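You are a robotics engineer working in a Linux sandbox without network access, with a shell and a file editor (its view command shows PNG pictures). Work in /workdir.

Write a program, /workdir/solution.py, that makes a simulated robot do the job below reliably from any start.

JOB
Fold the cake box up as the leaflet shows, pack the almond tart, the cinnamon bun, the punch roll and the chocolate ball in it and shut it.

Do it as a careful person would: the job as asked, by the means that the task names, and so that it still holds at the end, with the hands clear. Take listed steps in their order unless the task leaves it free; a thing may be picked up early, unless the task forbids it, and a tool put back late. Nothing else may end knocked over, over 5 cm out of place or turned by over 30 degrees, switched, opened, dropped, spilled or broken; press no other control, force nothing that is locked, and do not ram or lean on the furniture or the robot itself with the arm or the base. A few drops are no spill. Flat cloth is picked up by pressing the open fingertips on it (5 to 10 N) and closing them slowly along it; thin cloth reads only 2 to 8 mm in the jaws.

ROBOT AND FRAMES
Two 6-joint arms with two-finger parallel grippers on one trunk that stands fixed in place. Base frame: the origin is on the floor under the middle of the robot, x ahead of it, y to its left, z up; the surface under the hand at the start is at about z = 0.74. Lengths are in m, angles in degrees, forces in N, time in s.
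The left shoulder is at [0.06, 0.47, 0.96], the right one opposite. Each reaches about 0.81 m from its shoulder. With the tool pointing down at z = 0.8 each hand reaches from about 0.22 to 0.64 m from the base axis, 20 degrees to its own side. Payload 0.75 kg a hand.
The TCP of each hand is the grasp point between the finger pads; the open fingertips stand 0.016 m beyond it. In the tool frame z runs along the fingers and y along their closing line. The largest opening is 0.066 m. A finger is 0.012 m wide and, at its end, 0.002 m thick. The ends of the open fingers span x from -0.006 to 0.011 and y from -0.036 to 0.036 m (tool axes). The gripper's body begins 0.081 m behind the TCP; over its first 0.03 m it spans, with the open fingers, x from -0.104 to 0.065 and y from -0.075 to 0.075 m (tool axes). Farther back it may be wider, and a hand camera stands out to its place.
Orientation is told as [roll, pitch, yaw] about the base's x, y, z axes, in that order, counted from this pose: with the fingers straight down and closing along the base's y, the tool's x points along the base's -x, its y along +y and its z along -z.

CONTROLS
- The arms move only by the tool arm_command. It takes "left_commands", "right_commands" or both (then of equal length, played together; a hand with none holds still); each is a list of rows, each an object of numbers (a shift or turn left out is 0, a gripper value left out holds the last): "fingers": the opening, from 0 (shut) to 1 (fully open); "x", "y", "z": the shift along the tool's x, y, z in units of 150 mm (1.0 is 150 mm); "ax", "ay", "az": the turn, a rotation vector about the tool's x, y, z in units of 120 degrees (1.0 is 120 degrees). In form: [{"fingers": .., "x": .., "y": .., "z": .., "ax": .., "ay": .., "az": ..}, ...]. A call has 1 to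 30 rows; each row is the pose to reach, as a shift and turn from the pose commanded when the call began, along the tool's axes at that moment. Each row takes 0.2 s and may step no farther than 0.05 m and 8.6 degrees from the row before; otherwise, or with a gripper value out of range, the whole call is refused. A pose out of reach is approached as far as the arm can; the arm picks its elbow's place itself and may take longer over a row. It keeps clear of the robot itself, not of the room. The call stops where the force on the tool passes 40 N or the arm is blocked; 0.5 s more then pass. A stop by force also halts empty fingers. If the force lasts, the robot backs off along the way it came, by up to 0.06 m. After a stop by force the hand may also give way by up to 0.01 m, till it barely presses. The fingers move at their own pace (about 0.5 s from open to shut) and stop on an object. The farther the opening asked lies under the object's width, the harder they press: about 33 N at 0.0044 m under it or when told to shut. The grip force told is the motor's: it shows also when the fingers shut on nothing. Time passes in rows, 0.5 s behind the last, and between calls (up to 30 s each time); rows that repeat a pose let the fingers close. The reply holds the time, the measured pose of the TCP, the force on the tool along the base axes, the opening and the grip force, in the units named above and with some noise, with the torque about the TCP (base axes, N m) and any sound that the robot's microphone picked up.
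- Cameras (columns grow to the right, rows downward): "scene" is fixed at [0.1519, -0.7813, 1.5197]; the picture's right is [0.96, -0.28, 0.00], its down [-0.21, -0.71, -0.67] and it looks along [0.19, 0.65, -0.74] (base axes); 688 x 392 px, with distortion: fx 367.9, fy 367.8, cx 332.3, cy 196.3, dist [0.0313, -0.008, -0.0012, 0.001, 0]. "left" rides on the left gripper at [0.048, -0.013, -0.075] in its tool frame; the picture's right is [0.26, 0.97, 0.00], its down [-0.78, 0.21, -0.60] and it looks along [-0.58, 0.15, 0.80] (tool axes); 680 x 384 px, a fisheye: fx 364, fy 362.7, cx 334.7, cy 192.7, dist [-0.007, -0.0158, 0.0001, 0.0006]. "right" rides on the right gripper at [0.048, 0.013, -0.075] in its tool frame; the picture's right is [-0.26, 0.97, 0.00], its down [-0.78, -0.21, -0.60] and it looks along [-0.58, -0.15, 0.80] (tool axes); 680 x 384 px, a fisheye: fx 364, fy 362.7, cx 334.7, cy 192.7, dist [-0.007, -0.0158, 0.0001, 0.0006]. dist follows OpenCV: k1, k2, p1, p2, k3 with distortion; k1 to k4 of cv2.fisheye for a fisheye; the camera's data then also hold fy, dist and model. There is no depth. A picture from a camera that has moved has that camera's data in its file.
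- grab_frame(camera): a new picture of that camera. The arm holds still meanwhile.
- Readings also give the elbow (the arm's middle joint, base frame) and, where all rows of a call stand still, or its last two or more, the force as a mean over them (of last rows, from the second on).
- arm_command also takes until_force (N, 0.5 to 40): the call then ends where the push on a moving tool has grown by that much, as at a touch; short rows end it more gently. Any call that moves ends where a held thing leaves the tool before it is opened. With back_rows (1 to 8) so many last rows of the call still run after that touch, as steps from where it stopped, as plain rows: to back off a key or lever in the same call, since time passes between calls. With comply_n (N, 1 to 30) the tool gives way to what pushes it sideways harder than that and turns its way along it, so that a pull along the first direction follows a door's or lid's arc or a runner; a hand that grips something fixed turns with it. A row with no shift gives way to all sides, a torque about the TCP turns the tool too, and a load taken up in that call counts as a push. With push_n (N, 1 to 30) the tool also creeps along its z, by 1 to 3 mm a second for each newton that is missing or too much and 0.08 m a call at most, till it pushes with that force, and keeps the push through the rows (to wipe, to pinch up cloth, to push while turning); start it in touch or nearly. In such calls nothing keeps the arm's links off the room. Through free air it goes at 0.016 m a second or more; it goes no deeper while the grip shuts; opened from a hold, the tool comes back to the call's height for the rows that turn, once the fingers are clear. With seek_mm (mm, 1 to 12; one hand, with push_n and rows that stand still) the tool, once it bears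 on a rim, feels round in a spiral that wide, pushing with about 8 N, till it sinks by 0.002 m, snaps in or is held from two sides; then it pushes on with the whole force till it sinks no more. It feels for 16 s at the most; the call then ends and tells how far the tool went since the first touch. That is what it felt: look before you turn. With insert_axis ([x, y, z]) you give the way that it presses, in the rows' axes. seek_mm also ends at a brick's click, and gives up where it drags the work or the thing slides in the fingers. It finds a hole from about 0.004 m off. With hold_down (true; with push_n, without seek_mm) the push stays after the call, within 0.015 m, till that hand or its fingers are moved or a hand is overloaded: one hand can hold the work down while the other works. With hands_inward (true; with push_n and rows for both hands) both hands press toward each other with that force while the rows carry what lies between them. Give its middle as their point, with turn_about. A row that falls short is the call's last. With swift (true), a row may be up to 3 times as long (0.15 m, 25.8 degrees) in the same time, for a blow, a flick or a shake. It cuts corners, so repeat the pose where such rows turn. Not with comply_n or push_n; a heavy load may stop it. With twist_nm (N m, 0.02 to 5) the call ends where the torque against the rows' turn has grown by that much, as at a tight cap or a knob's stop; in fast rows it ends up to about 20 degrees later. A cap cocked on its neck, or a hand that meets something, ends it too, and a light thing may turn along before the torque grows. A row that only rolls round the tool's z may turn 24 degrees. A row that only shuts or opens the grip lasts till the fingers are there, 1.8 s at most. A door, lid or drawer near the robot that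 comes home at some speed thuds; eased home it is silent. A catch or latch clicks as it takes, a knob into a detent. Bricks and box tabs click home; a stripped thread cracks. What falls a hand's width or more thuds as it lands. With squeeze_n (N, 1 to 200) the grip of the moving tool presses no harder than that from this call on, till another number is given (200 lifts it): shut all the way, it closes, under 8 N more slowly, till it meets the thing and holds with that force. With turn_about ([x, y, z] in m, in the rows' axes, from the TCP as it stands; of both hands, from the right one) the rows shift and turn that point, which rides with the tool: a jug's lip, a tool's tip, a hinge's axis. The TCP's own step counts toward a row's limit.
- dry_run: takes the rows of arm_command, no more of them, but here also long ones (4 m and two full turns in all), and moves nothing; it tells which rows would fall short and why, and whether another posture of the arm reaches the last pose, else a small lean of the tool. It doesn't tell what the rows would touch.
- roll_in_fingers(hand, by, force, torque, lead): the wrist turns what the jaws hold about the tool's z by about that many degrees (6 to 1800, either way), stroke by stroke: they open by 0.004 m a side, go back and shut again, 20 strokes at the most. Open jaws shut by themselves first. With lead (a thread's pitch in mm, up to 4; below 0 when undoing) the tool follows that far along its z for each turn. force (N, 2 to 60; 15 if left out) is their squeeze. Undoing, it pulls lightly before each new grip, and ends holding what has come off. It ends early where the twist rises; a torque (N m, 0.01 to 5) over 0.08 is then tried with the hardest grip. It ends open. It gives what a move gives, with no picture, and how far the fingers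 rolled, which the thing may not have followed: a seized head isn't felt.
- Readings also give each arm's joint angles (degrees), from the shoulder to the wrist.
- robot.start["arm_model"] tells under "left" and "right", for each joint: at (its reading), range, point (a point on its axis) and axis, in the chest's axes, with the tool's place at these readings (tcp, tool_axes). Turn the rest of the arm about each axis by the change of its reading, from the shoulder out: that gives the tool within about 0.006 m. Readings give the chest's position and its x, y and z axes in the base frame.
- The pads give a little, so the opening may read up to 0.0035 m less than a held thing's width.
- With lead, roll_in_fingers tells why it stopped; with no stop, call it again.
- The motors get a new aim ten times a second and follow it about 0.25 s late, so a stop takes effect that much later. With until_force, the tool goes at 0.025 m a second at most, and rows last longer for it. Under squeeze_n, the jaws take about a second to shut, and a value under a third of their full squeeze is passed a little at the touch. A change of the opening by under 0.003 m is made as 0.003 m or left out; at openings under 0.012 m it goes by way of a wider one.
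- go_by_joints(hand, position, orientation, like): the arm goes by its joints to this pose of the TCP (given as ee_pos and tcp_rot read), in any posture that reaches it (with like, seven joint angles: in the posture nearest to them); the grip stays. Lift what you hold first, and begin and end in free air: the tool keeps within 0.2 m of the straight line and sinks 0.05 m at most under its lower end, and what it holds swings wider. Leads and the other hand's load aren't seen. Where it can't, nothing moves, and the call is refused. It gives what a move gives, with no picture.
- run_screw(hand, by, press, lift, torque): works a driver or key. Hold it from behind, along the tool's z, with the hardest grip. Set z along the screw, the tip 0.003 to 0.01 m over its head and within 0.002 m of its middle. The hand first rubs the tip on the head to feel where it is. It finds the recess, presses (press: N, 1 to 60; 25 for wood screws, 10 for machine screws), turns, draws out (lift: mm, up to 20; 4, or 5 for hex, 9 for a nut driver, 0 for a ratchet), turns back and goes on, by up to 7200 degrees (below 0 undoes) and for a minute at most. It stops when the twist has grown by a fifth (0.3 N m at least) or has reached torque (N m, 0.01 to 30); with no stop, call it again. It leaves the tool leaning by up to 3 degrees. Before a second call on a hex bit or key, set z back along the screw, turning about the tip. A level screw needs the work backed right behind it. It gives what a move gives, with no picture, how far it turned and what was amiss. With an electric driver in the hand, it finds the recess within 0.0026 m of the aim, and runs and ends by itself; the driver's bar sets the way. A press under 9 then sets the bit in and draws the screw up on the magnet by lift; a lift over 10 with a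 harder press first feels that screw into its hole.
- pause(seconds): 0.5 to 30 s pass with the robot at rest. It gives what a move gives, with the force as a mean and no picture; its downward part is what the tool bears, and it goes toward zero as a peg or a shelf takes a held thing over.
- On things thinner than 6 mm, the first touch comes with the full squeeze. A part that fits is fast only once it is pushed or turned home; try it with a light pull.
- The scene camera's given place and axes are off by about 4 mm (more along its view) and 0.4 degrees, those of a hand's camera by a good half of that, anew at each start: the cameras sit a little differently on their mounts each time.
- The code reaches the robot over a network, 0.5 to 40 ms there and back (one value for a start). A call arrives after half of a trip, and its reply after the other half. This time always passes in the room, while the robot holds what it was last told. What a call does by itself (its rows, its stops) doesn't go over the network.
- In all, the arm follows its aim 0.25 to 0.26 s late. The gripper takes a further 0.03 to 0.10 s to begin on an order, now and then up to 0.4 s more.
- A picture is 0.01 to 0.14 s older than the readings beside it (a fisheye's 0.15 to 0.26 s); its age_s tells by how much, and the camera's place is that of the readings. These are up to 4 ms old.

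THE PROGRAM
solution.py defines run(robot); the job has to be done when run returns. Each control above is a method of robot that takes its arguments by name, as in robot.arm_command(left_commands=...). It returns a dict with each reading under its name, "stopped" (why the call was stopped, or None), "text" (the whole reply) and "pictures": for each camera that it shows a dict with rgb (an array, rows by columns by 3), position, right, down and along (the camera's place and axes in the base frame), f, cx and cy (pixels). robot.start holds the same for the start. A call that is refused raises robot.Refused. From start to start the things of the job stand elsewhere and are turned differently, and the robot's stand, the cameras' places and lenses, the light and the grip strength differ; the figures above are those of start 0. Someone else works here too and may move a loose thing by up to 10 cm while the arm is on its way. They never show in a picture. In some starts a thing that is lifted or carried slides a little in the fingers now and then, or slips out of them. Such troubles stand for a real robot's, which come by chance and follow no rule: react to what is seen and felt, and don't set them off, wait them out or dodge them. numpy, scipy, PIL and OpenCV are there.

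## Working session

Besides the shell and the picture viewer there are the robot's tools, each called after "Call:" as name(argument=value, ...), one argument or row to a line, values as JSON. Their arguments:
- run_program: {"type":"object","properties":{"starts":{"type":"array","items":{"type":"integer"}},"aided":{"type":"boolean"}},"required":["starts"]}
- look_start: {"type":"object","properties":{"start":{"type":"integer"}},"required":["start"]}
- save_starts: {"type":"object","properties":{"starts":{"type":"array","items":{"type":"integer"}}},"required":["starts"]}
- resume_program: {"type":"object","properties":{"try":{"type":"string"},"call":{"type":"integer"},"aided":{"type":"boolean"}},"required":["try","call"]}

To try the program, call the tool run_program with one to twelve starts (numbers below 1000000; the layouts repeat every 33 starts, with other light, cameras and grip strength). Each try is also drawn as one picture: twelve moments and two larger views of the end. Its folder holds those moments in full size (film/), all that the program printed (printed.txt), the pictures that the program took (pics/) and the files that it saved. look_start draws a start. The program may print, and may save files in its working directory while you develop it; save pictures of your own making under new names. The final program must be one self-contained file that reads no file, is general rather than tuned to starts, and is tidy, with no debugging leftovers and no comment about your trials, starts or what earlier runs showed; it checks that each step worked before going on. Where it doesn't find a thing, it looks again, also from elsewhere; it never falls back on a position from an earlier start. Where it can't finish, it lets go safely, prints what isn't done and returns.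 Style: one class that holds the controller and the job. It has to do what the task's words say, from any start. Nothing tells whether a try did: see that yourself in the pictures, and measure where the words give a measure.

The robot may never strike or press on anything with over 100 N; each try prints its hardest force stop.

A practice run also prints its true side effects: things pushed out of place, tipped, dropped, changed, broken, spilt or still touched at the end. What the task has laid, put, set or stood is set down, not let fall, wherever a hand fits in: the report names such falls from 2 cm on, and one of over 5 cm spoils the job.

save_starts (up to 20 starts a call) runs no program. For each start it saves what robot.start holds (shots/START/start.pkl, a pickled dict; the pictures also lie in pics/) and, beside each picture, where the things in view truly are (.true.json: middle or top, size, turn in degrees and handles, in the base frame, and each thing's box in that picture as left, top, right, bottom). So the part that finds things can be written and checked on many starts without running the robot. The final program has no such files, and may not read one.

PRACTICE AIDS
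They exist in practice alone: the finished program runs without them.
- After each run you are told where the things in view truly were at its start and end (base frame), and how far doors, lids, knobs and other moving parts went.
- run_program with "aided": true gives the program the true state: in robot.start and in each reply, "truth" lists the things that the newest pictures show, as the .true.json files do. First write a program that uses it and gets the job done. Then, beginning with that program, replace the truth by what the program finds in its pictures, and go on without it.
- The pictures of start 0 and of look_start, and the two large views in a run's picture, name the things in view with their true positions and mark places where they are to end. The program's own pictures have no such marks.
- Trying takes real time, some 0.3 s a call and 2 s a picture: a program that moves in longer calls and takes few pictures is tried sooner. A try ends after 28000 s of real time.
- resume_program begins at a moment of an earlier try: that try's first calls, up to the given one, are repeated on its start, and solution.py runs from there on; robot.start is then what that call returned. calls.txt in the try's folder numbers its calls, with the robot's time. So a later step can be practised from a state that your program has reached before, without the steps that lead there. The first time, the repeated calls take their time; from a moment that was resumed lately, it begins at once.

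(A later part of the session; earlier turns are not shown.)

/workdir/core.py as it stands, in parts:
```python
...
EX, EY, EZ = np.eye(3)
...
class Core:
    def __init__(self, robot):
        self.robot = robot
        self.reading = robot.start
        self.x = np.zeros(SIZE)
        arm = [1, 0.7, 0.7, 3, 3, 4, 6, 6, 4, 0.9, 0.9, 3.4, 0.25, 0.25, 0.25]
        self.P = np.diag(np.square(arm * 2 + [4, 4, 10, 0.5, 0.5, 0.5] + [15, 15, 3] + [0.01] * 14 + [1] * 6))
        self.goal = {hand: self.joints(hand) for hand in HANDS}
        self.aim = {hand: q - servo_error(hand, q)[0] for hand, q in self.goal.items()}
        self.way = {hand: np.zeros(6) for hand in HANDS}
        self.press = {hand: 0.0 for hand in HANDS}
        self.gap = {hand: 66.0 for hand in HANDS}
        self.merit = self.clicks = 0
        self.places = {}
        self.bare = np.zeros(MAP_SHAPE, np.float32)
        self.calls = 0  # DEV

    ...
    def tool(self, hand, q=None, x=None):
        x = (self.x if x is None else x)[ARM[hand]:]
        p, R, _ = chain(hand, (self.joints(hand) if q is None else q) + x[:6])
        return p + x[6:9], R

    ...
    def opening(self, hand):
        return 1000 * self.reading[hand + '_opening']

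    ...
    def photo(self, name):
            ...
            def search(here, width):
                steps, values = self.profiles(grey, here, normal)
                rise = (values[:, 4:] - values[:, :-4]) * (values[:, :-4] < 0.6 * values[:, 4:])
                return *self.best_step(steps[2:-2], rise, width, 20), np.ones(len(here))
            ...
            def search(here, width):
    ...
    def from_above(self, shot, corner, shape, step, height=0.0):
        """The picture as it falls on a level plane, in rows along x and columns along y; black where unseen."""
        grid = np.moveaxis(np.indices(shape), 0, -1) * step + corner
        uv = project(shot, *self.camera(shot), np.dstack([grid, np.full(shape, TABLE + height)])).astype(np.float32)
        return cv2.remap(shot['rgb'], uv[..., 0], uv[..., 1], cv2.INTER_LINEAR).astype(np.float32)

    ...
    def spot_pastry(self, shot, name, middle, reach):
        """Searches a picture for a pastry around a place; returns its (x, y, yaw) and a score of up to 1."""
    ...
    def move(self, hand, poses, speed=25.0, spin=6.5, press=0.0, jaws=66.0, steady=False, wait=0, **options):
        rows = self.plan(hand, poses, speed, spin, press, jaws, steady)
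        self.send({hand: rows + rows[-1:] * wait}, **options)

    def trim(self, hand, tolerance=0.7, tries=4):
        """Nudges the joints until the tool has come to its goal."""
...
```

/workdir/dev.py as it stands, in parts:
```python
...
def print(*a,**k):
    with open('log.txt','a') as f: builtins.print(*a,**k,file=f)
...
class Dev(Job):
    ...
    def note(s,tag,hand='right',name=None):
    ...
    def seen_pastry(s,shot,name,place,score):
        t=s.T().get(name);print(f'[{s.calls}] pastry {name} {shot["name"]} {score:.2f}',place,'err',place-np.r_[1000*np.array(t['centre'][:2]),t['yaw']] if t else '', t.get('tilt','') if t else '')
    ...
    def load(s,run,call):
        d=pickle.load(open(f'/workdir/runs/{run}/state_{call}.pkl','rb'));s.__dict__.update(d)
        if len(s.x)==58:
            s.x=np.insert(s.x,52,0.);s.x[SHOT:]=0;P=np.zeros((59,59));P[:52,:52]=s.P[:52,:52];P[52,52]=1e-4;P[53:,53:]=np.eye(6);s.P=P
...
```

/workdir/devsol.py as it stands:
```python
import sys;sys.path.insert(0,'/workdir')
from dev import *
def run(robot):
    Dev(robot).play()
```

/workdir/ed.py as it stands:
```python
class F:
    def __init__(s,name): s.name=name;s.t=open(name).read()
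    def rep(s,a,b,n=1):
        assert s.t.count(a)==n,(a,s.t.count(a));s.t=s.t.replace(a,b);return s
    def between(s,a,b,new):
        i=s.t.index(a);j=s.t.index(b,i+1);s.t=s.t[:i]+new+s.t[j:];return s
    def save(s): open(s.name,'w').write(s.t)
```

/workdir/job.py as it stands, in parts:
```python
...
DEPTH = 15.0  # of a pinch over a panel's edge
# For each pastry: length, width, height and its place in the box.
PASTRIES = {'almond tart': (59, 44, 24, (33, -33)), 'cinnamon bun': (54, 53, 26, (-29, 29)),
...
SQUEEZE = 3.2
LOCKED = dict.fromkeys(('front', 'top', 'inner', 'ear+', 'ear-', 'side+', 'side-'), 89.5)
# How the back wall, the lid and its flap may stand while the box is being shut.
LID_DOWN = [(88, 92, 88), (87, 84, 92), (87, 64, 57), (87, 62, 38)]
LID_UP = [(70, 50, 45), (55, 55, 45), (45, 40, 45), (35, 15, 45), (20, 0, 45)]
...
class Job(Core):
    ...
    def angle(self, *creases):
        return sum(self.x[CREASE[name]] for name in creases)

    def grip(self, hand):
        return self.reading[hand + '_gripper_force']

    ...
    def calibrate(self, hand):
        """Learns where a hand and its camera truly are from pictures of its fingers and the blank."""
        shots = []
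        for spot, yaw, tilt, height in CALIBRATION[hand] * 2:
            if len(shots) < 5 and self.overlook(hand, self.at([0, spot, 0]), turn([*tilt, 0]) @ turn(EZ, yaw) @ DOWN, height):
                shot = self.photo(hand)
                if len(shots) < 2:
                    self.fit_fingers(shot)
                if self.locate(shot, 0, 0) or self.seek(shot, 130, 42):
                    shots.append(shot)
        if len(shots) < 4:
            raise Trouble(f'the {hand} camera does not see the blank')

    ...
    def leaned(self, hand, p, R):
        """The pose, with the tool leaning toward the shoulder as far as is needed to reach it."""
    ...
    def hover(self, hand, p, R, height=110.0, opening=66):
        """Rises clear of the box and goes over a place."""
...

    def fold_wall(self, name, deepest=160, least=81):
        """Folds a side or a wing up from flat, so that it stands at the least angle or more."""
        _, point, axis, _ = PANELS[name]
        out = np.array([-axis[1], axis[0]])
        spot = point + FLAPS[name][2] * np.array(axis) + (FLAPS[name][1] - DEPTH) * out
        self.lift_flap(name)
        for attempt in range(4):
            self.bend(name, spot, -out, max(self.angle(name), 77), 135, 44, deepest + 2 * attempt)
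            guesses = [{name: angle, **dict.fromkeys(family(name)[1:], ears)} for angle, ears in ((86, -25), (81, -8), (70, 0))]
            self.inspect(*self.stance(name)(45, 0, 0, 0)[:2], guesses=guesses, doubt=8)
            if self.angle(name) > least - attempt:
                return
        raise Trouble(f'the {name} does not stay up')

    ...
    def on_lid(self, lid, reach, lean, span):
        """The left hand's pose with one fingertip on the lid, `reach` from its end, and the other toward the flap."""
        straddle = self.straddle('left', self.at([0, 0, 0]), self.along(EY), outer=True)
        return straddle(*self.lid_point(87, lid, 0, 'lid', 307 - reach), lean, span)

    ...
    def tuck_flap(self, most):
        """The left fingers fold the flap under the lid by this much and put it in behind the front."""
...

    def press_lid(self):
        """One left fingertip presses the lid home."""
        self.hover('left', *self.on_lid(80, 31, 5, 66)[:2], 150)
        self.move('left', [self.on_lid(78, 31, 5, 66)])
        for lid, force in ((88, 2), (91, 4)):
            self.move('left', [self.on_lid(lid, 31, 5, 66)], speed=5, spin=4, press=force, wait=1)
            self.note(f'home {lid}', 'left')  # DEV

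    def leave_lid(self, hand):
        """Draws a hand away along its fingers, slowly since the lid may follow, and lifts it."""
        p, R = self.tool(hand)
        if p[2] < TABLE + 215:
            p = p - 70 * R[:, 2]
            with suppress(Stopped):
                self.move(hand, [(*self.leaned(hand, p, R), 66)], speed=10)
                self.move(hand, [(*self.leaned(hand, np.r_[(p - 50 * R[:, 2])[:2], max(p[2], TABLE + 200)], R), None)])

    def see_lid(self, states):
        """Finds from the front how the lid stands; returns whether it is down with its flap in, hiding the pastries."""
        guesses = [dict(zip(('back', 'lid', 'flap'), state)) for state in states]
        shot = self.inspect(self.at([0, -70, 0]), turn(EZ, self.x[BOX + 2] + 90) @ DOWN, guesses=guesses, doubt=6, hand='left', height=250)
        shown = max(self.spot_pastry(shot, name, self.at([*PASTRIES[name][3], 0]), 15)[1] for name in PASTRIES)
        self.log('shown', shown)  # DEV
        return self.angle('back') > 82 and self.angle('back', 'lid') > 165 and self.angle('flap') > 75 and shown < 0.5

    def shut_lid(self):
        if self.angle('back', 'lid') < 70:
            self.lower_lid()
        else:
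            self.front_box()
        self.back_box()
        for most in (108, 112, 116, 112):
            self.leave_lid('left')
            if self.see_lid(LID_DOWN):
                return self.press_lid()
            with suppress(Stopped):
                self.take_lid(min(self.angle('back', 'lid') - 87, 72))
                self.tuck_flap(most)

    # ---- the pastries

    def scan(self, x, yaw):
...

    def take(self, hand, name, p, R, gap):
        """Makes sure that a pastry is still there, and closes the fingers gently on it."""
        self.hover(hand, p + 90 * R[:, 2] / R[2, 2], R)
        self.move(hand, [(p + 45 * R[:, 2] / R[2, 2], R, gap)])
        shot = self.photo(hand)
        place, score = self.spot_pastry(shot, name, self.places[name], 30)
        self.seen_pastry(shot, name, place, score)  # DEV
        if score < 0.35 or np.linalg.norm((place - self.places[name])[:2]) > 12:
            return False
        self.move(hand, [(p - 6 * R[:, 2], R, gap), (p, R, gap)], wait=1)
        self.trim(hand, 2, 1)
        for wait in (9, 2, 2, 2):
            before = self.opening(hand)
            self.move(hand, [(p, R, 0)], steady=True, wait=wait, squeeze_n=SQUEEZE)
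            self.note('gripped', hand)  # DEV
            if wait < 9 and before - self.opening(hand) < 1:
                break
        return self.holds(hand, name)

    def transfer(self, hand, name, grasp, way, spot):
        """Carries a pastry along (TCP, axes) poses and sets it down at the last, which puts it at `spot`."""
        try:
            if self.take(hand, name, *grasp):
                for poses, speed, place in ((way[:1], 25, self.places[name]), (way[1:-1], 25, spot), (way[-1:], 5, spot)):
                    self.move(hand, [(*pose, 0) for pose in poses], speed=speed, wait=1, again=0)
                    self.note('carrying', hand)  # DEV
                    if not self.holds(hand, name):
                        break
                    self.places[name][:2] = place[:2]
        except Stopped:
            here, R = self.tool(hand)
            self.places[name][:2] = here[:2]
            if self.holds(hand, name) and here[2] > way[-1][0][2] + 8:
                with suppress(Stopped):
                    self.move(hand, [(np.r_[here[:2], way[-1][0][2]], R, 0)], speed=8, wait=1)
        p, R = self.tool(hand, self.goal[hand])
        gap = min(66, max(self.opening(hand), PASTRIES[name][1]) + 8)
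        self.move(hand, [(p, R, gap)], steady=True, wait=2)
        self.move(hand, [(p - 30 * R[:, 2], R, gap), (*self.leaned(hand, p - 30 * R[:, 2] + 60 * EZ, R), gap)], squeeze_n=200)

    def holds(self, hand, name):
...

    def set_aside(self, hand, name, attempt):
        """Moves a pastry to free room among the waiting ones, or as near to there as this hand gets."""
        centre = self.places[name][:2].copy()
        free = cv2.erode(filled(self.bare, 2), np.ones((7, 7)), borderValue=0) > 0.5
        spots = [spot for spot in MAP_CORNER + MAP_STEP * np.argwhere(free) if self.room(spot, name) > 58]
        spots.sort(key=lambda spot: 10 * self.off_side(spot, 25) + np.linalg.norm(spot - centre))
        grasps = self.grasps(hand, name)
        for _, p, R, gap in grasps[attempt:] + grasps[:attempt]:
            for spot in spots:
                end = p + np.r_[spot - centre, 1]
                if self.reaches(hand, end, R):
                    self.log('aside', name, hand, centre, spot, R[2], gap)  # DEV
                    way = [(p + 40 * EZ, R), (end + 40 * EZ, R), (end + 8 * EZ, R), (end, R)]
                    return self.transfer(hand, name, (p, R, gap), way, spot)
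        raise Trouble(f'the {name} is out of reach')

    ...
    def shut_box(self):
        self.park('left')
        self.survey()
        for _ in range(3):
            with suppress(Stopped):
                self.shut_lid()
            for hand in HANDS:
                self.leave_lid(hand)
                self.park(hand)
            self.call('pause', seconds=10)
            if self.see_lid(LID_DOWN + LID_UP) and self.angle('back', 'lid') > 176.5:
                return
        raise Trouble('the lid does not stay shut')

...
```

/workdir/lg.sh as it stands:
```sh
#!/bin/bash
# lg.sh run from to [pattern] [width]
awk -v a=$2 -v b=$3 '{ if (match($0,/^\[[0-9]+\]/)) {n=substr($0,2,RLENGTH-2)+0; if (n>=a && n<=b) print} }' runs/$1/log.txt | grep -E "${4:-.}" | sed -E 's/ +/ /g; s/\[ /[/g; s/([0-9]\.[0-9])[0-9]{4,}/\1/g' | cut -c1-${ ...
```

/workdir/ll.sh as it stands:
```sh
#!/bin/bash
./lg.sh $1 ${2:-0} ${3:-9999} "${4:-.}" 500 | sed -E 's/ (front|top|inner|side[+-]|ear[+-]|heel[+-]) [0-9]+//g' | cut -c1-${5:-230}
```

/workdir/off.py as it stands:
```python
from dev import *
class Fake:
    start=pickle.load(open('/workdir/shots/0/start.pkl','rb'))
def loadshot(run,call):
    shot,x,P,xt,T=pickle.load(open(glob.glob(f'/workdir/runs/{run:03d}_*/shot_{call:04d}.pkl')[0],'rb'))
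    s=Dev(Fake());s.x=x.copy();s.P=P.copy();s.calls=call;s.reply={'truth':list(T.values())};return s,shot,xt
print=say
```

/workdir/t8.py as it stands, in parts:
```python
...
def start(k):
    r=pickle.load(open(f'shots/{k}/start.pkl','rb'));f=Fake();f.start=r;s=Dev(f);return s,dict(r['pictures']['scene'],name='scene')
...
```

```bash
cd /workdir && python3 - <<'E'
import re,glob
for f in sorted(glob.glob('runs/07[78]*/log.txt')+glob.glob('runs/083*/log.txt')):
    name=None;out={}
    cur=None
    for l in open(f):
        m=re.search(r'pastry (\w+)',l)
        if m: name=m.group(1)[:3];cur=None
        m=re.search(r'gripped: tips \[.*? ([-\d.]+) *\] \[.* op ([\d.]+) g ([-\d.]+)',l)
        if m:
            if cur is None: cur=[];out.setdefault(name,[]).append(cur)
            cur.append(f'{float(m.group(2)):.0f}/{float(m.group(3)):.0f}')
    print(f[9:16].strip('/l'),' | '.join(k+' '+' ; '.join(' '.join(c) for c in v) for k,v in sorted(out.items())))
E
```

```text
start0 alm 36/6 35/3 35/3 ; 37/3 36/2 | cho 37/4 37/3 ; 37/4 37/4 | cin 43/10 43/5 | pun 19/2 20/3
start1 alm 36/5 35/2 ; 36/2 36/3 | cho 37/4 37/4 ; 37/4 37/4 | cin 44/3 44/3 | pun 19/10 20/4
start4 alm 37/6 35/3 35/3 ; 36/3 36/2 | cho 38/4 38/4 | cin 46/3 46/3 ; 45/7 43/4 43/4 | pun 18/4 18/5 ; 20/3 20/3
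start5 alm 37/6 36/3 36/3 ; 38/2 34/3 34/3 | cho 37/4 37/4 ; 37/4 37/4 | cin 49/2 49/2 ; 44/2 44/4 | pun 19/10 20/6 ; 20/4 20/4
start6 alm 37/6 33/2 34/4 ; 36/5 34/4 34/4 | cho 38/2 38/2 ; 36/4 36/3 | cin 46/3 46/2 | pun 20/7 20/4
start9 alm 37/7 35/4 35/3 | cho 36/4 36/4 ; 38/4 38/4 | cin 45/3 45/3 | pun 22/2 20/4 20/4 ; 22/2 22/2
start11 alm 36/3 36/2 | cho 36/4 36/4 ; 36/3 36/3 | cin 39/10 40/6 | pun 21/3 21/3 ; 20/2 20/2
start12 alm 36/3 36/2 ; 36/2 31/3 32/5 | cho 38/2 38/3 ; 37/3 37/2 | cin 44/4 44/4 ; 45/1 44/4 | pun 19/3 20/5 ; 20/3 20/3
start13 alm 32/8 32/5 | cho 36/5 36/5 ; 36/3 36/3 | cin 46/3 46/3 | pun 20/2 20/3
start14 alm 37/7 35/4 35/4 | cho 38/3 38/4 ; 38/4 38/4 | cin 44/3 44/3 | pun 19/2 20/4 ; 22/2 22/2
start15 alm 37/2 37/3 ; 36/3 36/3 | cho 36/3 36/3 ; 38/4 38/4 | cin 48/2 48/2 ; 48/2 47/2 | pun 22/2 22/2 ; 21/2 21/3
start16 alm 37/7 34/5 35/4 | cho 38/4 38/5 ; 38/4 38/4 | cin 45/4 45/4 | pun 21/2 19/4 19/4 ; 19/2 19/4
start17 alm 34/4 34/4 | cho 37/5 37/5 | cin 49/2 48/2 | pun 20/4 20/4
start18 alm 38/1 35/2 35/3 | cho 36/4 36/4 | cin 46/2 46/2 ; 48/2 48/2 | pun 22/3 22/2 ; 22/2 22/3
start19 alm 33/4 33/3 ; 37/7 34/3 34/3 | cho 38/2 38/3 ; 38/4 38/4 ; 38/3 38/3 | cin 47/1 47/1 ; 48/1 48/2 | pun 21/2 21/2
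start20 alm 38/6 36/2 36/2 ; 36/2 36/3 | cho 36/3 36/3 ; 37/4 37/4 | cin 47/1 47/2 ; 48/2 48/2 | pun 22/2 21/3 ; 21/2 21/2
start7 alm 37/5 36/3 36/2 | cho 37/3 37/2 ; 38/4 38/4 | cin 46/2 46/3 | pun 20/3 20/3 ; 19/9 19/4
start8 alm 38/3 35/3 35/4 | cho 37/5 37/5 | cin 47/2 47/2 | pun 20/3 20/3
start10 alm 37/6 35/3 35/3 ; 37/8 35/3 35/3 | cho 36/4 36/4 | cin 44/3 44/4 | pun 23/2 23/2 ; 20/2 20/4
start21 alm 38/1 36/1 36/2 ; 37/2 36/2 | cho 38/4 38/5 ; 37/3 37/4 | cin 47/2 47/2 | pun 21/4 20/3 ; 21/2 21/2
start22 alm 36/3 36/2 | cho 37/4 37/4 | cin 44/0 43/3 ; 44/0 42/10 42/5 | pun 20/3 20/4 ; 18/10 19/5
start24 alm 36/3 36/3 | cho 37/4 37/4 | cin 45/3 45/3 ; 45/2 45/2 | pun 18/3 19/4 ; 18/8 18/4
start25 alm 37/4 32/11 32/4 ; 36/8 35/3 35/3 | cho 37/4 37/4 | cin 41/2 42/4 | pun 19/4 19/4 ; 20/2 20/2
start26 alm 36/3 36/3 | cho 36/4 36/4 ; 36/4 36/4 | cin 45/9 43/5 43/4 ; 44/4 44/4 | pun 19/9 19/5
start27 alm 37/5 36/2 ; 36/3 36/3 | cho 37/4 37/4 ; 36/3 36/4 ; 37/4 37/4 | cin 45/8 44/4 44/4 | pun 21/3 21/3
start28 alm 37/2 36/2 ; 37/7 34/4 34/4 | cho 37/4 37/3 ; 38/4 38/4 | cin 45/2 46/4 ; 47/2 47/3 | pun 20/3 20/4 ; 20/4 20/4
start29 alm 37/5 36/4 | cho 38/4 38/4 | cin 49/1 49/1 ; 45/8 46/4 | pun 18/0 18/4 ; 17/6 17/4
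start31 
start32 alm 46/2 37/5 36/2 36/2 ; 36/5 35/3 35/3 | cho 38/4 38/4 ; 37/4 37/4 | cin 45/1 45/4 ; 47/2 47/2 | pun 19/1 20/4
```

```bash
cd /workdir && cp core.py core_v12.py && cp job.py job_v12.py && cat > solution.py <<'E'
def run(robot):
    for sq,target in ((1.2,0),(1.6,0),(2.0,0),(2.5,0),(3.2,0),(2.0,20),(3.2,20),(3.2,40)):
        r=robot.arm_command(left_commands=[{'fingers':50/66}]*2,squeeze_n=200);t0=r['time'];out=[]
        for k in range(5):
            r=robot.arm_command(left_commands=[{'fingers':target/66,'z':0.002*(-1)**k}],squeeze_n=sq)
            out.append(f"{r['time']-t0:.1f}s {1000*r['left_opening']:.1f}/{r['left_gripper_force']}")
        print(sq,target,*out)
E
```

```text
(no output)
```

Call:
run_program(
  starts=[29,19],
  aided=true,
)

```text
start 29: the program ran to its end; ended at 57 s after 48 calls; force stops 0; side effects: none; picture: runs/084_start29/film.png
truly, at the start (base frame, m): cake box middle [0.393, -0.247, 0.741], turned -138.0 degrees; almond tart middle [0.36, 0.287, 0.752], turned 19.0 degrees; cake box inside top [0.394, -0.248, 0.742], turned -138.0 degrees; cinnamon bun middle [0.499, 0.107, 0.753], turned -168.0 degrees; punch roll middle [0.389, 0.065, 0.752], turned 123.0 degrees; chocolate ball middle [0.328, 0.191, 0.756], turned -5.0 degrees; cake box left front ear middle [0.398, -0.089, 0.741], turned to -0.0 degrees (shut 90.0, open 0.0); cake box wall top middle [0.298, -0.141, 0.741], turned to -0.0 degrees (shut 90.0, open 0.0); cake box inner wall middle [0.28, -0.12, 0.741], turned to -0.0 degrees (shut 90.0, open 0.0); cake box front wall middle [0.317, -0.162, 0.741], turned to -0.0 degrees (shut 90.0, open 0.0); cake box left side middle [0.475, -0.173, 0.741], turned to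 -0.0 degrees (shut 90.0, open 0.0); cake box right front ear middle [0.236, -0.235, 0.741], turned to -0.0 degrees (shut 90.0, open 0.0); cake box right side middle [0.312, -0.32, 0.741], turned to -0.0 degrees (shut 90.0, open 0.0); cake box left back ear middle [0.549, -0.257, 0.741], turned to 0.0 degrees (shut 90.0, open 0.0); cake box back wall middle [0.469, -0.331, 0.741], turned to -0.0 degrees (shut 90.0, open 0.0); cake box right back ear middle [0.387, -0.403, 0.741], turned to 0.0 degrees (shut 90.0, open 0.0)
truly, at the end (base frame, m): cake box middle [0.393, -0.247, 0.741], turned -138.0 degrees; almond tart middle [0.36, 0.287, 0.752], turned 19.0 degrees; cake box inside top [0.394, -0.248, 0.742], turned -138.0 degrees; cinnamon bun middle [0.499, 0.107, 0.753], turned -168.0 degrees; punch roll middle [0.389, 0.065, 0.752], turned 123.0 degrees; chocolate ball middle [0.328, 0.191, 0.756], turned -5.0 degrees; cake box left front ear middle [0.398, -0.089, 0.741], turned to -0.0 degrees (shut 90.0, open 0.0); cake box wall top middle [0.298, -0.141, 0.741], turned to -0.0 degrees (shut 90.0, open 0.0); cake box inner wall middle [0.28, -0.12, 0.741], turned to -0.0 degrees (shut 90.0, open 0.0); cake box front wall middle [0.317, -0.162, 0.741], turned to -0.0 degrees (shut 90.0, open 0.0); cake box left side middle [0.475, -0.173, 0.741], turned to -0.0 degrees (shut 90.0, open 0.0); cake box right front ear middle [0.236, -0.235, 0.741], turned to -0.0 degrees (shut 90.0, open 0.0); cake box right side middle [0.312, -0.32, 0.741], turned to -0.0 degrees (shut 90.0, open 0.0); cake box left back ear middle [0.549, -0.257, 0.741], turned to 0.0 degrees (shut 90.0, open 0.0); cake box back wall middle [0.469, -0.331, 0.741], turned to -0.0 degrees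 (shut 90.0, open 0.0); cake box right back ear middle [0.387, -0.403, 0.741], turned to 0.0 degrees (shut 90.0, open 0.0)
truly, parts that move: cake box left front ear turns from 90 (shut) to 0 (open) degrees: -0 at the start, -0 to -0 on the way, -0 at the end; cake box wall top turns from 90 (shut) to 0 (open) degrees: -0 at the start, -0 to -0 on the way, -0 at the end; cake box inner wall turns from 90 (shut) to 0 (open) degrees: -0 at the start, -0 to -0 on the way, -0 at the end; cake box front wall turns from 90 (shut) to 0 (open) degrees: -0 at the start, -0 to -0 on the way, -0 at the end; cake box left side turns from 90 (shut) to 0 (open) degrees: -0 at the start, -0 to -0 on the way, -0 at the end; cake box right front ear turns from 90 (shut) to 0 (open) degrees: -0 at the start, -0 to -0 on the way, -0 at the end; cake box right side turns from 90 (shut) to 0 (open) degrees: -0 at the start, -0 to -0 on the way, -0 at the end; cake box left back ear turns from 90 (shut) to 0 (open) degrees: 0 at the start, 0 to 0 on the way, 0 at the end
1.2 0 3.7s 0.0/19.4 4.4s 0.0/19.2 5.2s 0.0/19.0 5.9s 0.0/19.1 6.6s 0.0/19.6
1.6 0 3.7s 0.0/0.5 4.4s 0.0/0.0 5.2s 0.0/0.2 5.9s 0.0/0.5 6.6s 0.0/0.1
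2.0 0 3.7s 0.0/5.2 4.5s 0.0/6.1 5.2s 0.0/5.8 5.9s 0.0/6.3 6.7s 0.0/5.9
2.5 0 3.7s 0.0/8.4 4.5s 0.0/8.9 5.2s 0.0/8.4 5.9s 0.0/8.3 6.7s 0.0/8.7
3.2 0 3.5s 0.0/12.6 4.3s 0.0/12.1 5.0s 0.0/11.6 5.7s 0.0/12.0 6.5s 0.0/12.2
2.0 20 2.6s 19.0/0.0 3.3s 19.0/0.2 4.0s 19.0/0.1 4.8s 19.0/0.1 5.5s 19.0/0.1
3.2 20 2.4s 20.0/0.1 3.1s 20.0/0.2 3.8s 20.0/0.1 4.6s 20.0/0.1 5.3s 20.0/0.0
3.2 40 1.2s 41.0/0.0 1.9s 41.0/0.0 2.6s 41.0/0.1 3.4s 41.0/0.1 4.1s 41.0/0.0

start 19: the program ran to its end; ended at 57 s after 48 calls; force stops 0; side effects: none; picture: runs/084_start19/film.png
truly, at the start (base frame, m): cake box middle [0.378, -0.213, 0.741], turned 161.0 degrees; almond tart middle [0.426, 0.063, 0.752], turned -112.0 degrees; cake box inside top [0.377, -0.214, 0.742], turned 161.0 degrees; cinnamon bun middle [0.553, 0.28, 0.753], turned 152.0 degrees; punch roll middle [0.42, 0.176, 0.752], turned 12.0 degrees; chocolate ball middle [0.564, -0.063, 0.756], turned 116.0 degrees; cake box right side middle [0.274, -0.177, 0.741], turned to -0.0 degrees (shut 90.0, open 0.0); cake box back wall middle [0.341, -0.319, 0.741], turned to -0.0 degrees (shut 90.0, open 0.0); cake box front wall middle [0.415, -0.106, 0.741], turned to -0.0 degrees (shut 90.0, open 0.0); cake box right back ear middle [0.238, -0.283, 0.741], turned to 0.0 degrees (shut 90.0, open 0.0); cake box left side middle [0.481, -0.248, 0.741], turned to -0.0 degrees (shut 90.0, open 0.0); cake box right front ear middle [0.312, -0.069, 0.741], turned to -0.0 degrees (shut 90.0, open 0.0); cake box wall top middle [0.424, -0.079, 0.741], turned to -0.0 degrees (shut 90.0, open 0.0); cake box left back ear middle [0.444, -0.355, 0.741], turned to 0.0 degrees (shut 90.0, open 0.0); cake box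 inner wall middle [0.433, -0.052, 0.741], turned to -0.0 degrees (shut 90.0, open 0.0); cake box left front ear middle [0.518, -0.141, 0.741], turned to -0.0 degrees (shut 90.0, open 0.0)
truly, at the end (base frame, m): cake box middle [0.378, -0.213, 0.741], turned 161.0 degrees; almond tart middle [0.426, 0.063, 0.752], turned -112.0 degrees; cake box inside top [0.377, -0.214, 0.742], turned 161.0 degrees; cinnamon bun middle [0.553, 0.28, 0.753], turned 152.0 degrees; punch roll middle [0.42, 0.176, 0.752], turned 12.0 degrees; chocolate ball middle [0.564, -0.063, 0.756], turned 116.0 degrees; cake box right side middle [0.274, -0.177, 0.741], turned to -0.0 degrees (shut 90.0, open 0.0); cake box back wall middle [0.341, -0.319, 0.741], turned to -0.0 degrees (shut 90.0, open 0.0); cake box front wall middle [0.415, -0.106, 0.741], turned to -0.0 degrees (shut 90.0, open 0.0); cake box right back ear middle [0.238, -0.283, 0.741], turned to 0.0 degrees (shut 90.0, open 0.0); cake box left side middle [0.481, -0.248, 0.741], turned to -0.0 degrees (shut 90.0, open 0.0); cake box right front ear middle [0.312, -0.069, 0.741], turned to -0.0 degrees (shut 90.0, open 0.0); cake box wall top middle [0.424, -0.079, 0.741], turned to -0.0 degrees (shut 90.0, open 0.0); cake box left back ear middle [0.444, -0.355, 0.741], turned to 0.0 degrees (shut 90.0, open 0.0); cake box inner wall middle [0.433, -0.052, 0.741], turned to -0.0 degrees (shut 90.0, open 0.0); cake box left front ear middle [0.518, -0.141, 0.741], turned to -0.0 degrees (shut 90.0, open 0.0)
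truly, parts that move: cake box right side turns from 90 (shut) to 0 (open) degrees: -0 at the start, -0 to -0 on the way, -0 at the end; cake box back wall turns from 90 (shut) to 0 (open) degrees: -0 at the start, -0 to -0 on the way, -0 at the end; cake box front wall turns from 90 (shut) to 0 (open) degrees: -0 at the start, -0 to -0 on the way, -0 at the end; cake box right back ear turns from 90 (shut) to 0 (open) degrees: 0 at the start, 0 to 0 on the way, 0 at the end; cake box left side turns from 90 (shut) to 0 (open) degrees: -0 at the start, -0 to -0 on the way, -0 at the end; cake box right front ear turns from 90 (shut) to 0 (open) degrees: -0 at the start, -0 to -0 on the way, -0 at the end; cake box wall top turns from 90 (shut) to 0 (open) degrees: -0 at the start, -0 to -0 on the way, -0 at the end; cake box left back ear turns from 90 (shut) to 0 (open) degrees: 0 at the start, 0 to 0 on the way, 0 at the end
1.2 0 3.7s 0.0/14.3 4.4s 0.0/14.7 5.1s 0.0/14.4 5.8s 0.0/14.9 6.6s 0.0/14.5
1.6 0 3.5s 0.0/1.0 4.2s 0.0/1.2 4.9s 0.0/1.5 5.7s 0.0/0.5 6.4s 0.0/0.7
2.0 0 3.5s 0.0/18.8 4.2s 0.0/18.9 5.0s 0.0/18.9 5.7s 0.0/19.1 6.4s 0.0/19.4
2.5 0 3.6s 0.0/3.3 4.3s 0.0/2.9 5.0s 0.0/3.3 5.7s 0.0/3.3 6.5s 0.0/3.4
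3.2 0 3.7s 0.0/12.6 4.4s 0.0/12.4 5.1s 0.0/12.0 5.9s 0.0/12.4 6.6s 0.0/12.5
2.0 20 2.5s 20.1/0.0 3.2s 20.1/0.1 4.0s 20.1/0.1 4.7s 20.1/0.1 5.4s 20.1/0.0
3.2 20 2.3s 20.1/0.0 3.1s 20.1/0.0 3.8s 20.1/0.1 4.5s 20.1/0.2 5.2s 20.1/0.0
3.2 40 1.1s 41.2/0.1 1.8s 41.2/0.2 2.5s 41.2/0.2 3.3s 41.2/0.1 4.0s 41.2/0.0
```

```bash
cd /workdir && cp devsol.py solution.py && python3 - <<'E'
from ed import F
f=F('job.py')
f.between("# For each pastry: length","LOCKED =","""# For each pastry: length, width, height, its place in the box and the opening at which the jaws hold it.
PASTRIES = {'almond tart': (59, 44, 24, (33, -33), 35), 'cinnamon bun': (54, 53, 26, (-29, 29), 46),
            'punch roll': (68, 25, 25, (37, 37), 21), 'chocolate ball': (39, 38, 32, (-38, -38), 35)}
SQUEEZE = 3.0
""")
f.between("    def take(self, hand, name, p, R, gap):","    def set_aside(",'''    def take(self, hand, name, p, R, gap):
        """Makes sure that a pastry is still there, and closes the fingers gently on it."""
        self.hover(hand, p + 90 * R[:, 2] / R[2, 2], R)
        self.move(hand, [(p + 45 * R[:, 2] / R[2, 2], R, gap)])
        shot, place = self.photo(hand), self.places[name][:2].copy()
        seen, score = self.spot_pastry(shot, name, place, 30)
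        self.seen_pastry(shot, name, seen, score)  # DEV
        # The hand's shadow may hide it; then it counts as there once it has been found in the same place again.
        if (score < 0.35 or np.linalg.norm(seen[:2] - place) > 12) and np.linalg.norm(place - self.doubted) > 5:
            self.doubted = place
            return False
        self.doubted = np.zeros(2)
        self.move(hand, [(p - 6 * R[:, 2], R, gap), (p, R, gap)], wait=1)
        self.trim(hand, 2, 1)
        gap = PASTRIES[name][4]
        for wait in (9, 2, 2, 2, 2):
            before = self.opening(hand)
            self.move(hand, [(p, R, gap)], steady=True, wait=wait, squeeze_n=SQUEEZE)
            self.note('gripped', hand)  # DEV
            if before - self.opening(hand) < 1:
                if self.grip(hand) > 0.4 * SQUEEZE:
                    break
                gap -= 3.1
        return self.holds(hand)

    def transfer(self, hand, name, grasp, way, spot):
        """Carries a pastry along (TCP, axes) poses and sets it down at the last, which puts it at `spot`."""
        try:
            if self.take(hand, name, *grasp):
                for poses, speed, place in ((way[:1], 25, self.places[name]), (way[1:-1], 25, spot), (way[-1:], 5, spot)):
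                    self.move(hand, [(*pose, None) for pose in poses], speed=speed, wait=1, again=0)
                    self.note('carrying', hand)  # DEV
                    if not self.holds(hand):
                        break
                    self.places[name][:2] = place[:2]
        except Stopped:
            here, R = self.tool(hand)
            self.places[name][:2] = here[:2]
            if self.holds(hand) and here[2] > way[-1][0][2] + 8:
                with suppress(Stopped):
                    self.move(hand, [(np.r_[here[:2], way[-1][0][2]], R, PASTRIES[name][4])], speed=8, wait=1)
        p, R = self.tool(hand, self.goal[hand])
        gap = min(66, max(self.opening(hand), PASTRIES[name][1]) + 8)
        self.move(hand, [(p, R, gap)], steady=True, wait=2)
        self.move(hand, [(p - 30 * R[:, 2], R, gap), (*self.leaned(hand, p - 30 * R[:, 2] + 60 * EZ, R), gap)], squeeze_n=200)

    def holds(self, hand):
        return self.opening(hand) > 10 and self.grip(hand) > 0.2 * SQUEEZE

''')
f.save()
F('core.py').rep("        self.places = {}\n","        self.places, self.doubted = {}, np.zeros(2)\n").save()
E
for s in 21 22 25 28 29; do grep -A300 "== shut_box" runs/083_start$s/log.txt | grep -E "see left|shown" | sed -E 's/ +/ /g; s/box.*\{/{/; s/([0-9]\.[0-9][0-9])[0-9]+/\1/g' | cut -c1-150 | paste - - | sed "s/^/$s /"; done
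```

```text
21 [1170] see left 0.80 {'back': (90, 89), 'lid': (62, 62), 'flap': (58, 56)} [-38.0, 94.8, 134.0, 108.0]	[1170] shown 0.07
21 [1188] see left 0.85 {'back': (88, 87), 'lid': (84, 84), 'flap': (47, 92)} [116.0, 120.0, 122.0, 130.0]	[1188] shown 0.12
21 [1206] see left 0.86 {'back': (88, 88), 'lid': (92, 90), 'flap': (88, 89)} [138.0, 110.0, 110.0, 68.0]	[1206] shown 0.13
21 [1220] see left 0.82 {'inner': (90, 94), 'back': (88, -99), 'lid': (86, 92), 'flap': (88, 88)} [150.0, 142.0, 148.0, 134.0, -73.99, -19.99, -7.99, -29	[1220] shown 0.12
21 [1233] see left 0.85 {'back': (90, 90), 'lid': (92, 89), 'flap': (88, 91)} [136.0, 86.0, 86.0, 52.0]	[1233] shown 0.09
21 [1247] see left 0.98 {'inner': (90, 94), 'back': (88, -99), 'lid': (92, 92), 'flap': (88, 88)} [194.0, 140.0, 146.0, 106.0, -14.79, -36.0, 4.21e-15, -	[1247] shown 0.13
22 [1075] see left 0.82 {'inner': (90, 95), 'back': (89, 89), 'lid': (64, 64), 'flap': (53, 55)} [-18.0, 88.8, 136.0, 114.0]	[1075] shown 0.03
22 [1093] see left 0.81 {'inner': (90, 95), 'back': (88, 87), 'lid': (84, 85), 'flap': (50, 92)} [110.0, 110.0, 130.0, 128.0]	[1093] shown 0.11
22 [1111] see left 0.76 {'inner': (90, 95), 'back': (88, 88), 'lid': (86, 90), 'flap': (54, 89), 'heel+': (93, 90)} [70.0, 76.0, 98.0, 78.0]	[1111] shown 0.20
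22 [1129] see left 0.74 {'inner': (90, 95), 'back': (86, 88), 'lid': (87, 90), 'flap': (92, 89), 'heel+': (93, 90)} [88.0, 92.0, 80.0, 82.0]	[1129] shown 0.16
22 [1143] see left 0.93 {'inner': (90, 95), 'back': (87, 88), 'lid': (88, 92), 'flap': (88, 88)} [172.0, 172.0, 162.0, 136.0, -44.0, -85.99, -25.59, -22.	[1143] shown 0.18
22 [1155] see left 0.81 {'inner': (90, 95), 'back': (89, 90), 'lid': (86, 90), 'flap': (88, 90)} [128.0, 114.0, 118.0, 64.0]	[1155] shown 0.11
22 [1169] see left 0.93 {'inner': (90, 95), 'back': (87, 88), 'lid': (88, 92), 'flap': (88, 87)} [186.0, 180.0, 160.0, 126.0, -34.0, -79.99, -32.4, -26.7	[1169] shown 0.16
22 [1182] see left 0.82 {'inner': (90, 95), 'back': (88, 90), 'lid': (86, 90), 'flap': (88, 90)} [122.0, 116.0, 116.0, 48.0]	[1182] shown 0.12
22 [1196] see left 0.93 {'front': (93, 90), 'inner': (90, 95), 'back': (86, 88), 'lid': (89, 92), 'flap': (92, 87)} [180.0, 188.0, 168.0, 122.0, -48.0, -	[1196] shown 0.13
25 [1100] see left 0.90 {'back': (90, 89), 'lid': (61, 62), 'flap': (58, 56)} [-28.0, 126.79, 168.0, 146.0]	[1100] shown 0.04
25 [1118] see left 0.89 {'back': (88, 87), 'lid': (84, 84), 'flap': (88, 92)} [184.0, 184.0, 173.2, 84.0]	[1118] shown 0.16
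25 [1132] see left 0.98 {'inner': (90, 94), 'back': (89, -99), 'lid': (87, 92), 'flap': (88, 88)} [250.0, 230.0, 194.0, 90.0, 10.0, 28.00, 47.60, 33.60, 	[1132] shown 0.13
25 [1145] see left 0.90 {'back': (90, 89), 'lid': (92, 90), 'flap': (88, 90)} [182.0, 152.0, 80.0, 50.0]	[1145] shown 0.16
25 [1159] see left 0.97 {'inner': (90, 94), 'back': (89, -99), 'lid': (87, 92), 'flap': (88, 88)} [220.0, 210.0, 173.2, 88.0, 4.0, 13.99, 32.00, 29.60, -	[1159] shown 0.16
25 [1172] see left 0.90 {'back': (90, 89), 'lid': (92, 90), 'flap': (88, 90)} [184.0, 168.0, 141.6, 56.0]	[1172] shown 0.16
25 [1186] see left 0.91 {'inner': (90, 94), 'back': (90, -99), 'lid': (87, 92), 'flap': (92, 88)} [178.0, 190.0, 174.0, 78.0, -2.0, 19.2, 38.80, 23.60, -	[1186] shown 0.12
28 [1161] see left 0.83 {'back': (91, 89), 'lid': (61, 62), 'flap': (61, 57)} [-28.0, 81.6, 130.0, 108.0]	[1161] shown 0.11
28 [1179] see left 0.88 {'back': (89, 87), 'lid': (83, 84), 'flap': (57, 92)} [98.0, 132.0, 142.0, 106.0]	[1179] shown 0.10
28 [1197] see left 0.90 {'back': (89, 88), 'lid': (92, 89), 'flap': (88, 90)} [142.0, 110.0, 76.0, 40.0]	[1197] shown 0.15
28 [1211] see left 1.00 {'inner': (90, 95), 'back': (89, -99), 'lid': (92, 92), 'flap': (88, 88)} [194.0, 146.0, 128.0, 106.0, -46.0, -22.79, -29.99, -23	[1211] shown 0.13
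29 [1093] see left 0.82 {'back': (90, 90), 'lid': (60, 60), 'flap': (58, 56)} [-32.0, 98.0, 142.0, 116.0]	[1093] shown 0.06
29 [1111] see left 0.81 {'back': (88, 87), 'lid': (85, 85), 'flap': (49, 92)} [128.0, 126.0, 132.0, 128.0]	[1111] shown 0.12
29 [1129] see left 0.85 {'back': (89, 88), 'lid': (87, 90), 'flap': (88, 89)} [124.0, 118.0, 122.0, 64.0]	[1129] shown 0.18
29 [1143] see left 0.98 {'back': (89, -99), 'lid': (88, 91), 'flap': (88, 88)} [196.0, 192.0, 192.0, 140.0, -27.99, -56.0, -29.99, -25.2, -104.4]	[1143] shown 0.14
```

```bash
cd /workdir && for s in 10 21 22 24 25 26 27 28 29 32; do ./ll.sh 083_start$s 0 9999 "home 91" 200 | head -1; done
```

```text
[1198] home 91: tips [4.4 -118.3 48.8] [4.1 -52.5 53.8] op 66.0 g 0.0 F [3. -3. 2.] | box [355. 9.8 181.3] 0 back 88 lid 92 flap 87
[1210] home 91: tips [-3.6 -113.6 50.9] [-2.7 -47.8 56.5] op 66.0 g 0.1 F [-0. 1. 3.] | box [352.6 17. 180.3] 0 back 88 lid 92 flap 88
[1133] home 91: tips [8.5 -110.9 51.3] [8.7 -45.2 56.9] op 65.9 g 0.2 F [1. 1. 2.] | box [363. 21. 180.7] 0 back 88 lid 92 flap 88 wing+ 89 wing- 91
[1106] home 91: tips [4.2 -115.9 51.7] [4.4 -50.1 57.5] op 66.1 g 0.1 F [0. 1. 3.] | box [359. 16.2 180.7] 0 back 88 lid 91 flap 88 wing- 91
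[1122] home 91: tips [-0.4 -114.7 51.3] [-0. -48.9 57. ] op 66.0 g 0.1 F [1. 2. 3.] | box [355.3 19.1 181.4] 0 back 88 lid 91 flap 88
[1125] home 91: tips [3.3 -115.2 51.7] [3.5 -49.6 57.4] op 65.9 g 0.1 F [-0. 1. 3.] | box [358.7 16.1 180.9] 0 back 88 lid 91 flap 88
[1262] home 91: tips [5.9 -111. 51.4] [6.1 -45.3 56.7] op 65.9 g 0.1 F [1. 0. 4.] | box [358. 22.7 180. ] 0 back 88 lid 92 flap 88
[1201] home 91: tips [3.7 -114.7 52.4] [3.9 -49.3 58. ] op 65.6 g 0.5 F [-2. 2. 4.] | box [361.2 14.2 180.8] 0 back 88 lid 91 flap 88
[1133] home 91: tips [8.9 -117.2 51.8] [8.2 -51.5 57.6] op 66.0 g 0.1 F [0. 2. 4.] | box [361. 19.1 180.7] 0 back 88 lid 91 flap 88
[1150] home 91: tips [-4.6 -111.4 51.7] [-4.3 -45.6 57.4] op 66.0 g 0.0 F [-0. 2. 4.] | box [354. 21.6 180.7] 0 back 88 lid 91 flap 88
```

```bash
cd /workdir && python3 - <<'E'
from ed import F
f=F('job.py')
f.between("    def press_lid(self):","    def leave_lid(",'''    def press_lid(self):
        """One left fingertip presses the lid home; returns whether it has got there."""
        self.hover('left', *self.on_lid(80, 31, 5, 66)[:2], 150)
        self.move('left', [self.on_lid(78, 31, 5, 66)])
        for lid, force in ((88, 2), (91, 4), (91, 9)):
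            pose = self.on_lid(lid, 31, 5, 66)
            self.move('left', [pose], speed=5, spin=4, press=force, wait=1)
            self.note(f'home {lid} {self.tool("left")[0][2] - pose[0][2]:.1f}', 'left')  # DEV
            if lid > 90 and self.tool('left')[0][2] < pose[0][2] + 2:
                return True
        return False

''')
f.rep(" and self.angle('flap') > 75 and shown < 0.5"," and shown < 0.5")
f.rep("returns whether it is down with its flap in, hiding the pastries.","returns whether it stays down, as only its flap tucked in makes it.")
f.rep("""                self.tuck_flap(most)

""","""                self.tuck_flap(most)
        return False

""")
f.rep("    def shut_lid(self):\n","    def shut_lid(self):\n        \"\"\"Brings the lid down and tucks its flap in; returns whether it has then been pressed home.\"\"\"\n")
f.rep("""            with suppress(Stopped):
                self.shut_lid()
""","""            home = False
            with suppress(Stopped):
                home = self.shut_lid()
""")
f.rep("if self.see_lid(LID_DOWN + LID_UP) and self.angle('back', 'lid') > 176.5:","if self.see_lid(LID_DOWN + LID_UP) and home:")
f.save()
E
for s in 10 21 22 24 25; do ./lg.sh 083_start$s 100 420 "flat|see.*side.: .[6-9]" 175 | sed -E 's/\| box.*\] [0-9]+//; s/see.*\{/   {/' ; echo; done
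```

```text
[341] flat 20: tips [58.8 -1. 15.9] [24.4 -1.2 11.5] op 34.7 g 2.0 F [1. -3. 17.]  side+ 153 ear+ -25 heel+ -25
[360] flat 19: tips [59.7 0.6 14.9] [27.6 0.2 11.5] op 32.3 g 1.3 F [1. 2. 16.]  side+ 154 ear+ -30 heel+ -31

[276] flat 12: tips [56.6 1.7 16.3] [24.3 2. 11.9] op 32.6 g 3.6 F [2. 1. 16.]  side+ 150 ear+ -16 heel+ -16
[377] flat 25: tips [-27. 0.9 11.4] [-60. 0.8 15.6] op 33.3 g 3.0 F [-1. 1. 14.]  side+ 82 side- 152 ear+ -4 ear- -24 heel+ -5 heel- -24
[397] flat 26: tips [-22.9 -0.5 11.4] [-58.1 -0.6 15.1] op 35.4 g 0.5 F [0. -0. 17.]  side+ 82 side- 154 ear+ -4 ear- -30 heel+ -5 heel- -31

[220] flat 14: tips [62.9 6.2 15.7] [31.2 6.4 11.4] op 32.0 g 3.6 F [3. 1. 15.]  side+ 152 ear+ -24 heel+ -24
[238] flat 14: tips [65.3 7.1 14.6] [32.5 7.1 11. ] op 33.0 g 2.9 F [1. -1. 15.]  side+ 153 ear+ -26 heel+ -26
[336] flat 24: tips [-16.5 4.5 11.8] [-50.5 4.1 16. ] op 34.2 g 0.8 F [-0. -1. 16.]  side+ 82 side- 153 ear+ -10 ear- -26 heel+ -10 heel- -26

[244] flat 15: tips [58.1 -1.9 16.1] [23.4 -2.3 11.6] op 35.0 g 2.7 F [1. 0. 15.]  side+ 151 ear+ -21 heel+ -21
[262] flat 15: tips [57. 0.2 14.9] [24.3 0.3 11.3] op 32.9 g 3.5 F [4. 3. 17.]  side+ 154 ear+ -28 heel+ -28
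[363] flat 25: tips [-20.9 -2.5 11.7] [-55.6 -3.2 16.1] op 35.0 g 1.8 F [2. 1. 16.]  side+ 83 side- 154 ear+ -10 ear- -28 heel+ -11 heel- -28

[262] flat 16: tips [54.1 3.2 16.1] [22.4 3.3 11.8] op 32.0 g 3.8 F [1. -0. 18.]  side+ 153 ear+ -25 heel+ -25
[361] flat 25: tips [-24.7 0.2 11.2] [-58.8 -0.3 15.5] op 34.4 g 0.6 F [-0. 1. 16.]  side+ 82 side- 154 ear+ -9 ear- -28 heel+ -10 heel- -28
[381] flat 24: tips [-22.8 -0.8 11.4] [-58.4 -1.4 15. ] op 35.8 g 0.9 F [3. 3. 17.]  side+ 82 side- 155 ear+ -9 ear- -32 heel+ -9 heel- -32
```

```bash
cd /workdir && python3 - <<'E'
from ed import F
F('job.py').rep("def fold_wall(self, name, deepest=160, least=81)","def fold_wall(self, name, deepest=163, least=81)").save()
E
cat lay.py; ls shots | wc -l; cat shots/2/*.true.json 2>/dev/null | head -c 300; ls shots/2 shots/2/pics
```

```text
import json,glob,numpy as np,cv2
from core import *
def things(k):
    T={}
    for f in glob.glob(f'shots/{k}/pics/*.true.json'):
        for t in json.load(open(f))['things']: T[t['name']]=t
    return T
if __name__=='__main__':
  ims=[]
  for k in range(33):
    T=things(k);im=np.full((300,200,3),255,np.uint8)
    P=lambda p:(int(p[0]/4.5),int(120-p[1]/4.5))
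    b=T.get('cake box')
    if b:
        x=np.zeros(SIZE);x[BOX:BOX+3]=[b['centre'][0]*1000,b['centre'][1]*1000,b['yaw']];F=panel_frames(x)
        for n in NAMES: cv2.polylines(im,[np.int32([P(F[n][0]@[*c,0]+F[n][1]) for c in PANELS[n][3]])],True,(0,100,200))
    for n,t in T.items():
        if n in('almond tart','cinnamon bun','punch roll','chocolate ball'): cv2.circle(im,P(np.array(t['centre'])*1000),6,(0,0,255),-1)
        elif 'leaflet' in n or not n.startswith('cake'):
            if 'centre' not in t: continue
            c=np.array(t['centre'])*1000;R=turn(EZ,t['yaw']);sx,sy=np.array(t['size'][:2])*500
            cv2.polylines(im,[np.int32([P(c+R@[a*sx,d*sy,0]) for a,d in((1,1),(1,-1),(-1,-1),(-1,1))])],True,(0,150,0) if 'leaflet' in n else (255,0,255))
    for s in(1,-1): cv2.circle(im,P((60,470*s)),int(600/4.5),(200,150,150))
    cv2.line(im,P((180,600)),P((180,-600)),(0,0,0));cv2.putText(im,str(k),(2,14),0,.5,(0,0,0));cv2.rectangle(im,(0,0),(199,299),(0,0,0))
    ims.append(im)
  from mont import mont
  mont(ims,9,'v/a.png')
33
shots/2:
pics
start.pkl

shots/2/pics:
000_left.json
000_left.png
000_left.true.json
000_right.json
000_right.png
000_right.true.json
000_scene.json
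000_scene.png
000_scene.true.json
```

```bash
cd /workdir && cat > top.py <<'E'
from off import *
import sys
def top(k,step=2.5,corner=(100.,-750.),shape=(340,520)):
    class R: start=pickle.load(open(f'/workdir/shots/{k}/start.pkl','rb'))
    s=Dev(R());shot=dict(R.start['pictures']['scene'],name='scene')
    im=s.from_above(shot,np.array(corner),shape,step).astype(np.uint8)[...,::-1].copy()
    P=lambda p:(int((p[1]-corner[1])/step),int((p[0]-corner[0])/step))
    for x in range(200,1000,100): cv2.line(im,P((x,-800)),P((x,800)),(255,255,255) if x%500 else (0,255,255),1)
    for y in range(-700,600,100): cv2.line(im,P((0,y)),P((1200,y)),(255,255,255) if y else (0,255,255),1)
    for sg in(1,-1): cv2.circle(im,P((60,470*sg)),int(600/step),(255,100,0))
    return im,P
if __name__=='__main__':
    ims=[]
    for k in map(int,sys.argv[1:]):
        im=top(k)[0][::-1,::-1].copy();cv2.putText(im,str(k),(5,30),0,1,(0,255,0),2);ims.append(im)
    cv2.imwrite('v.jpg',np.vstack([np.hstack(ims[i:i+2]) for i in range(0,len(ims),2)]))
E
python3 top.py 2 3 23 30
```

```text
(no output)
```

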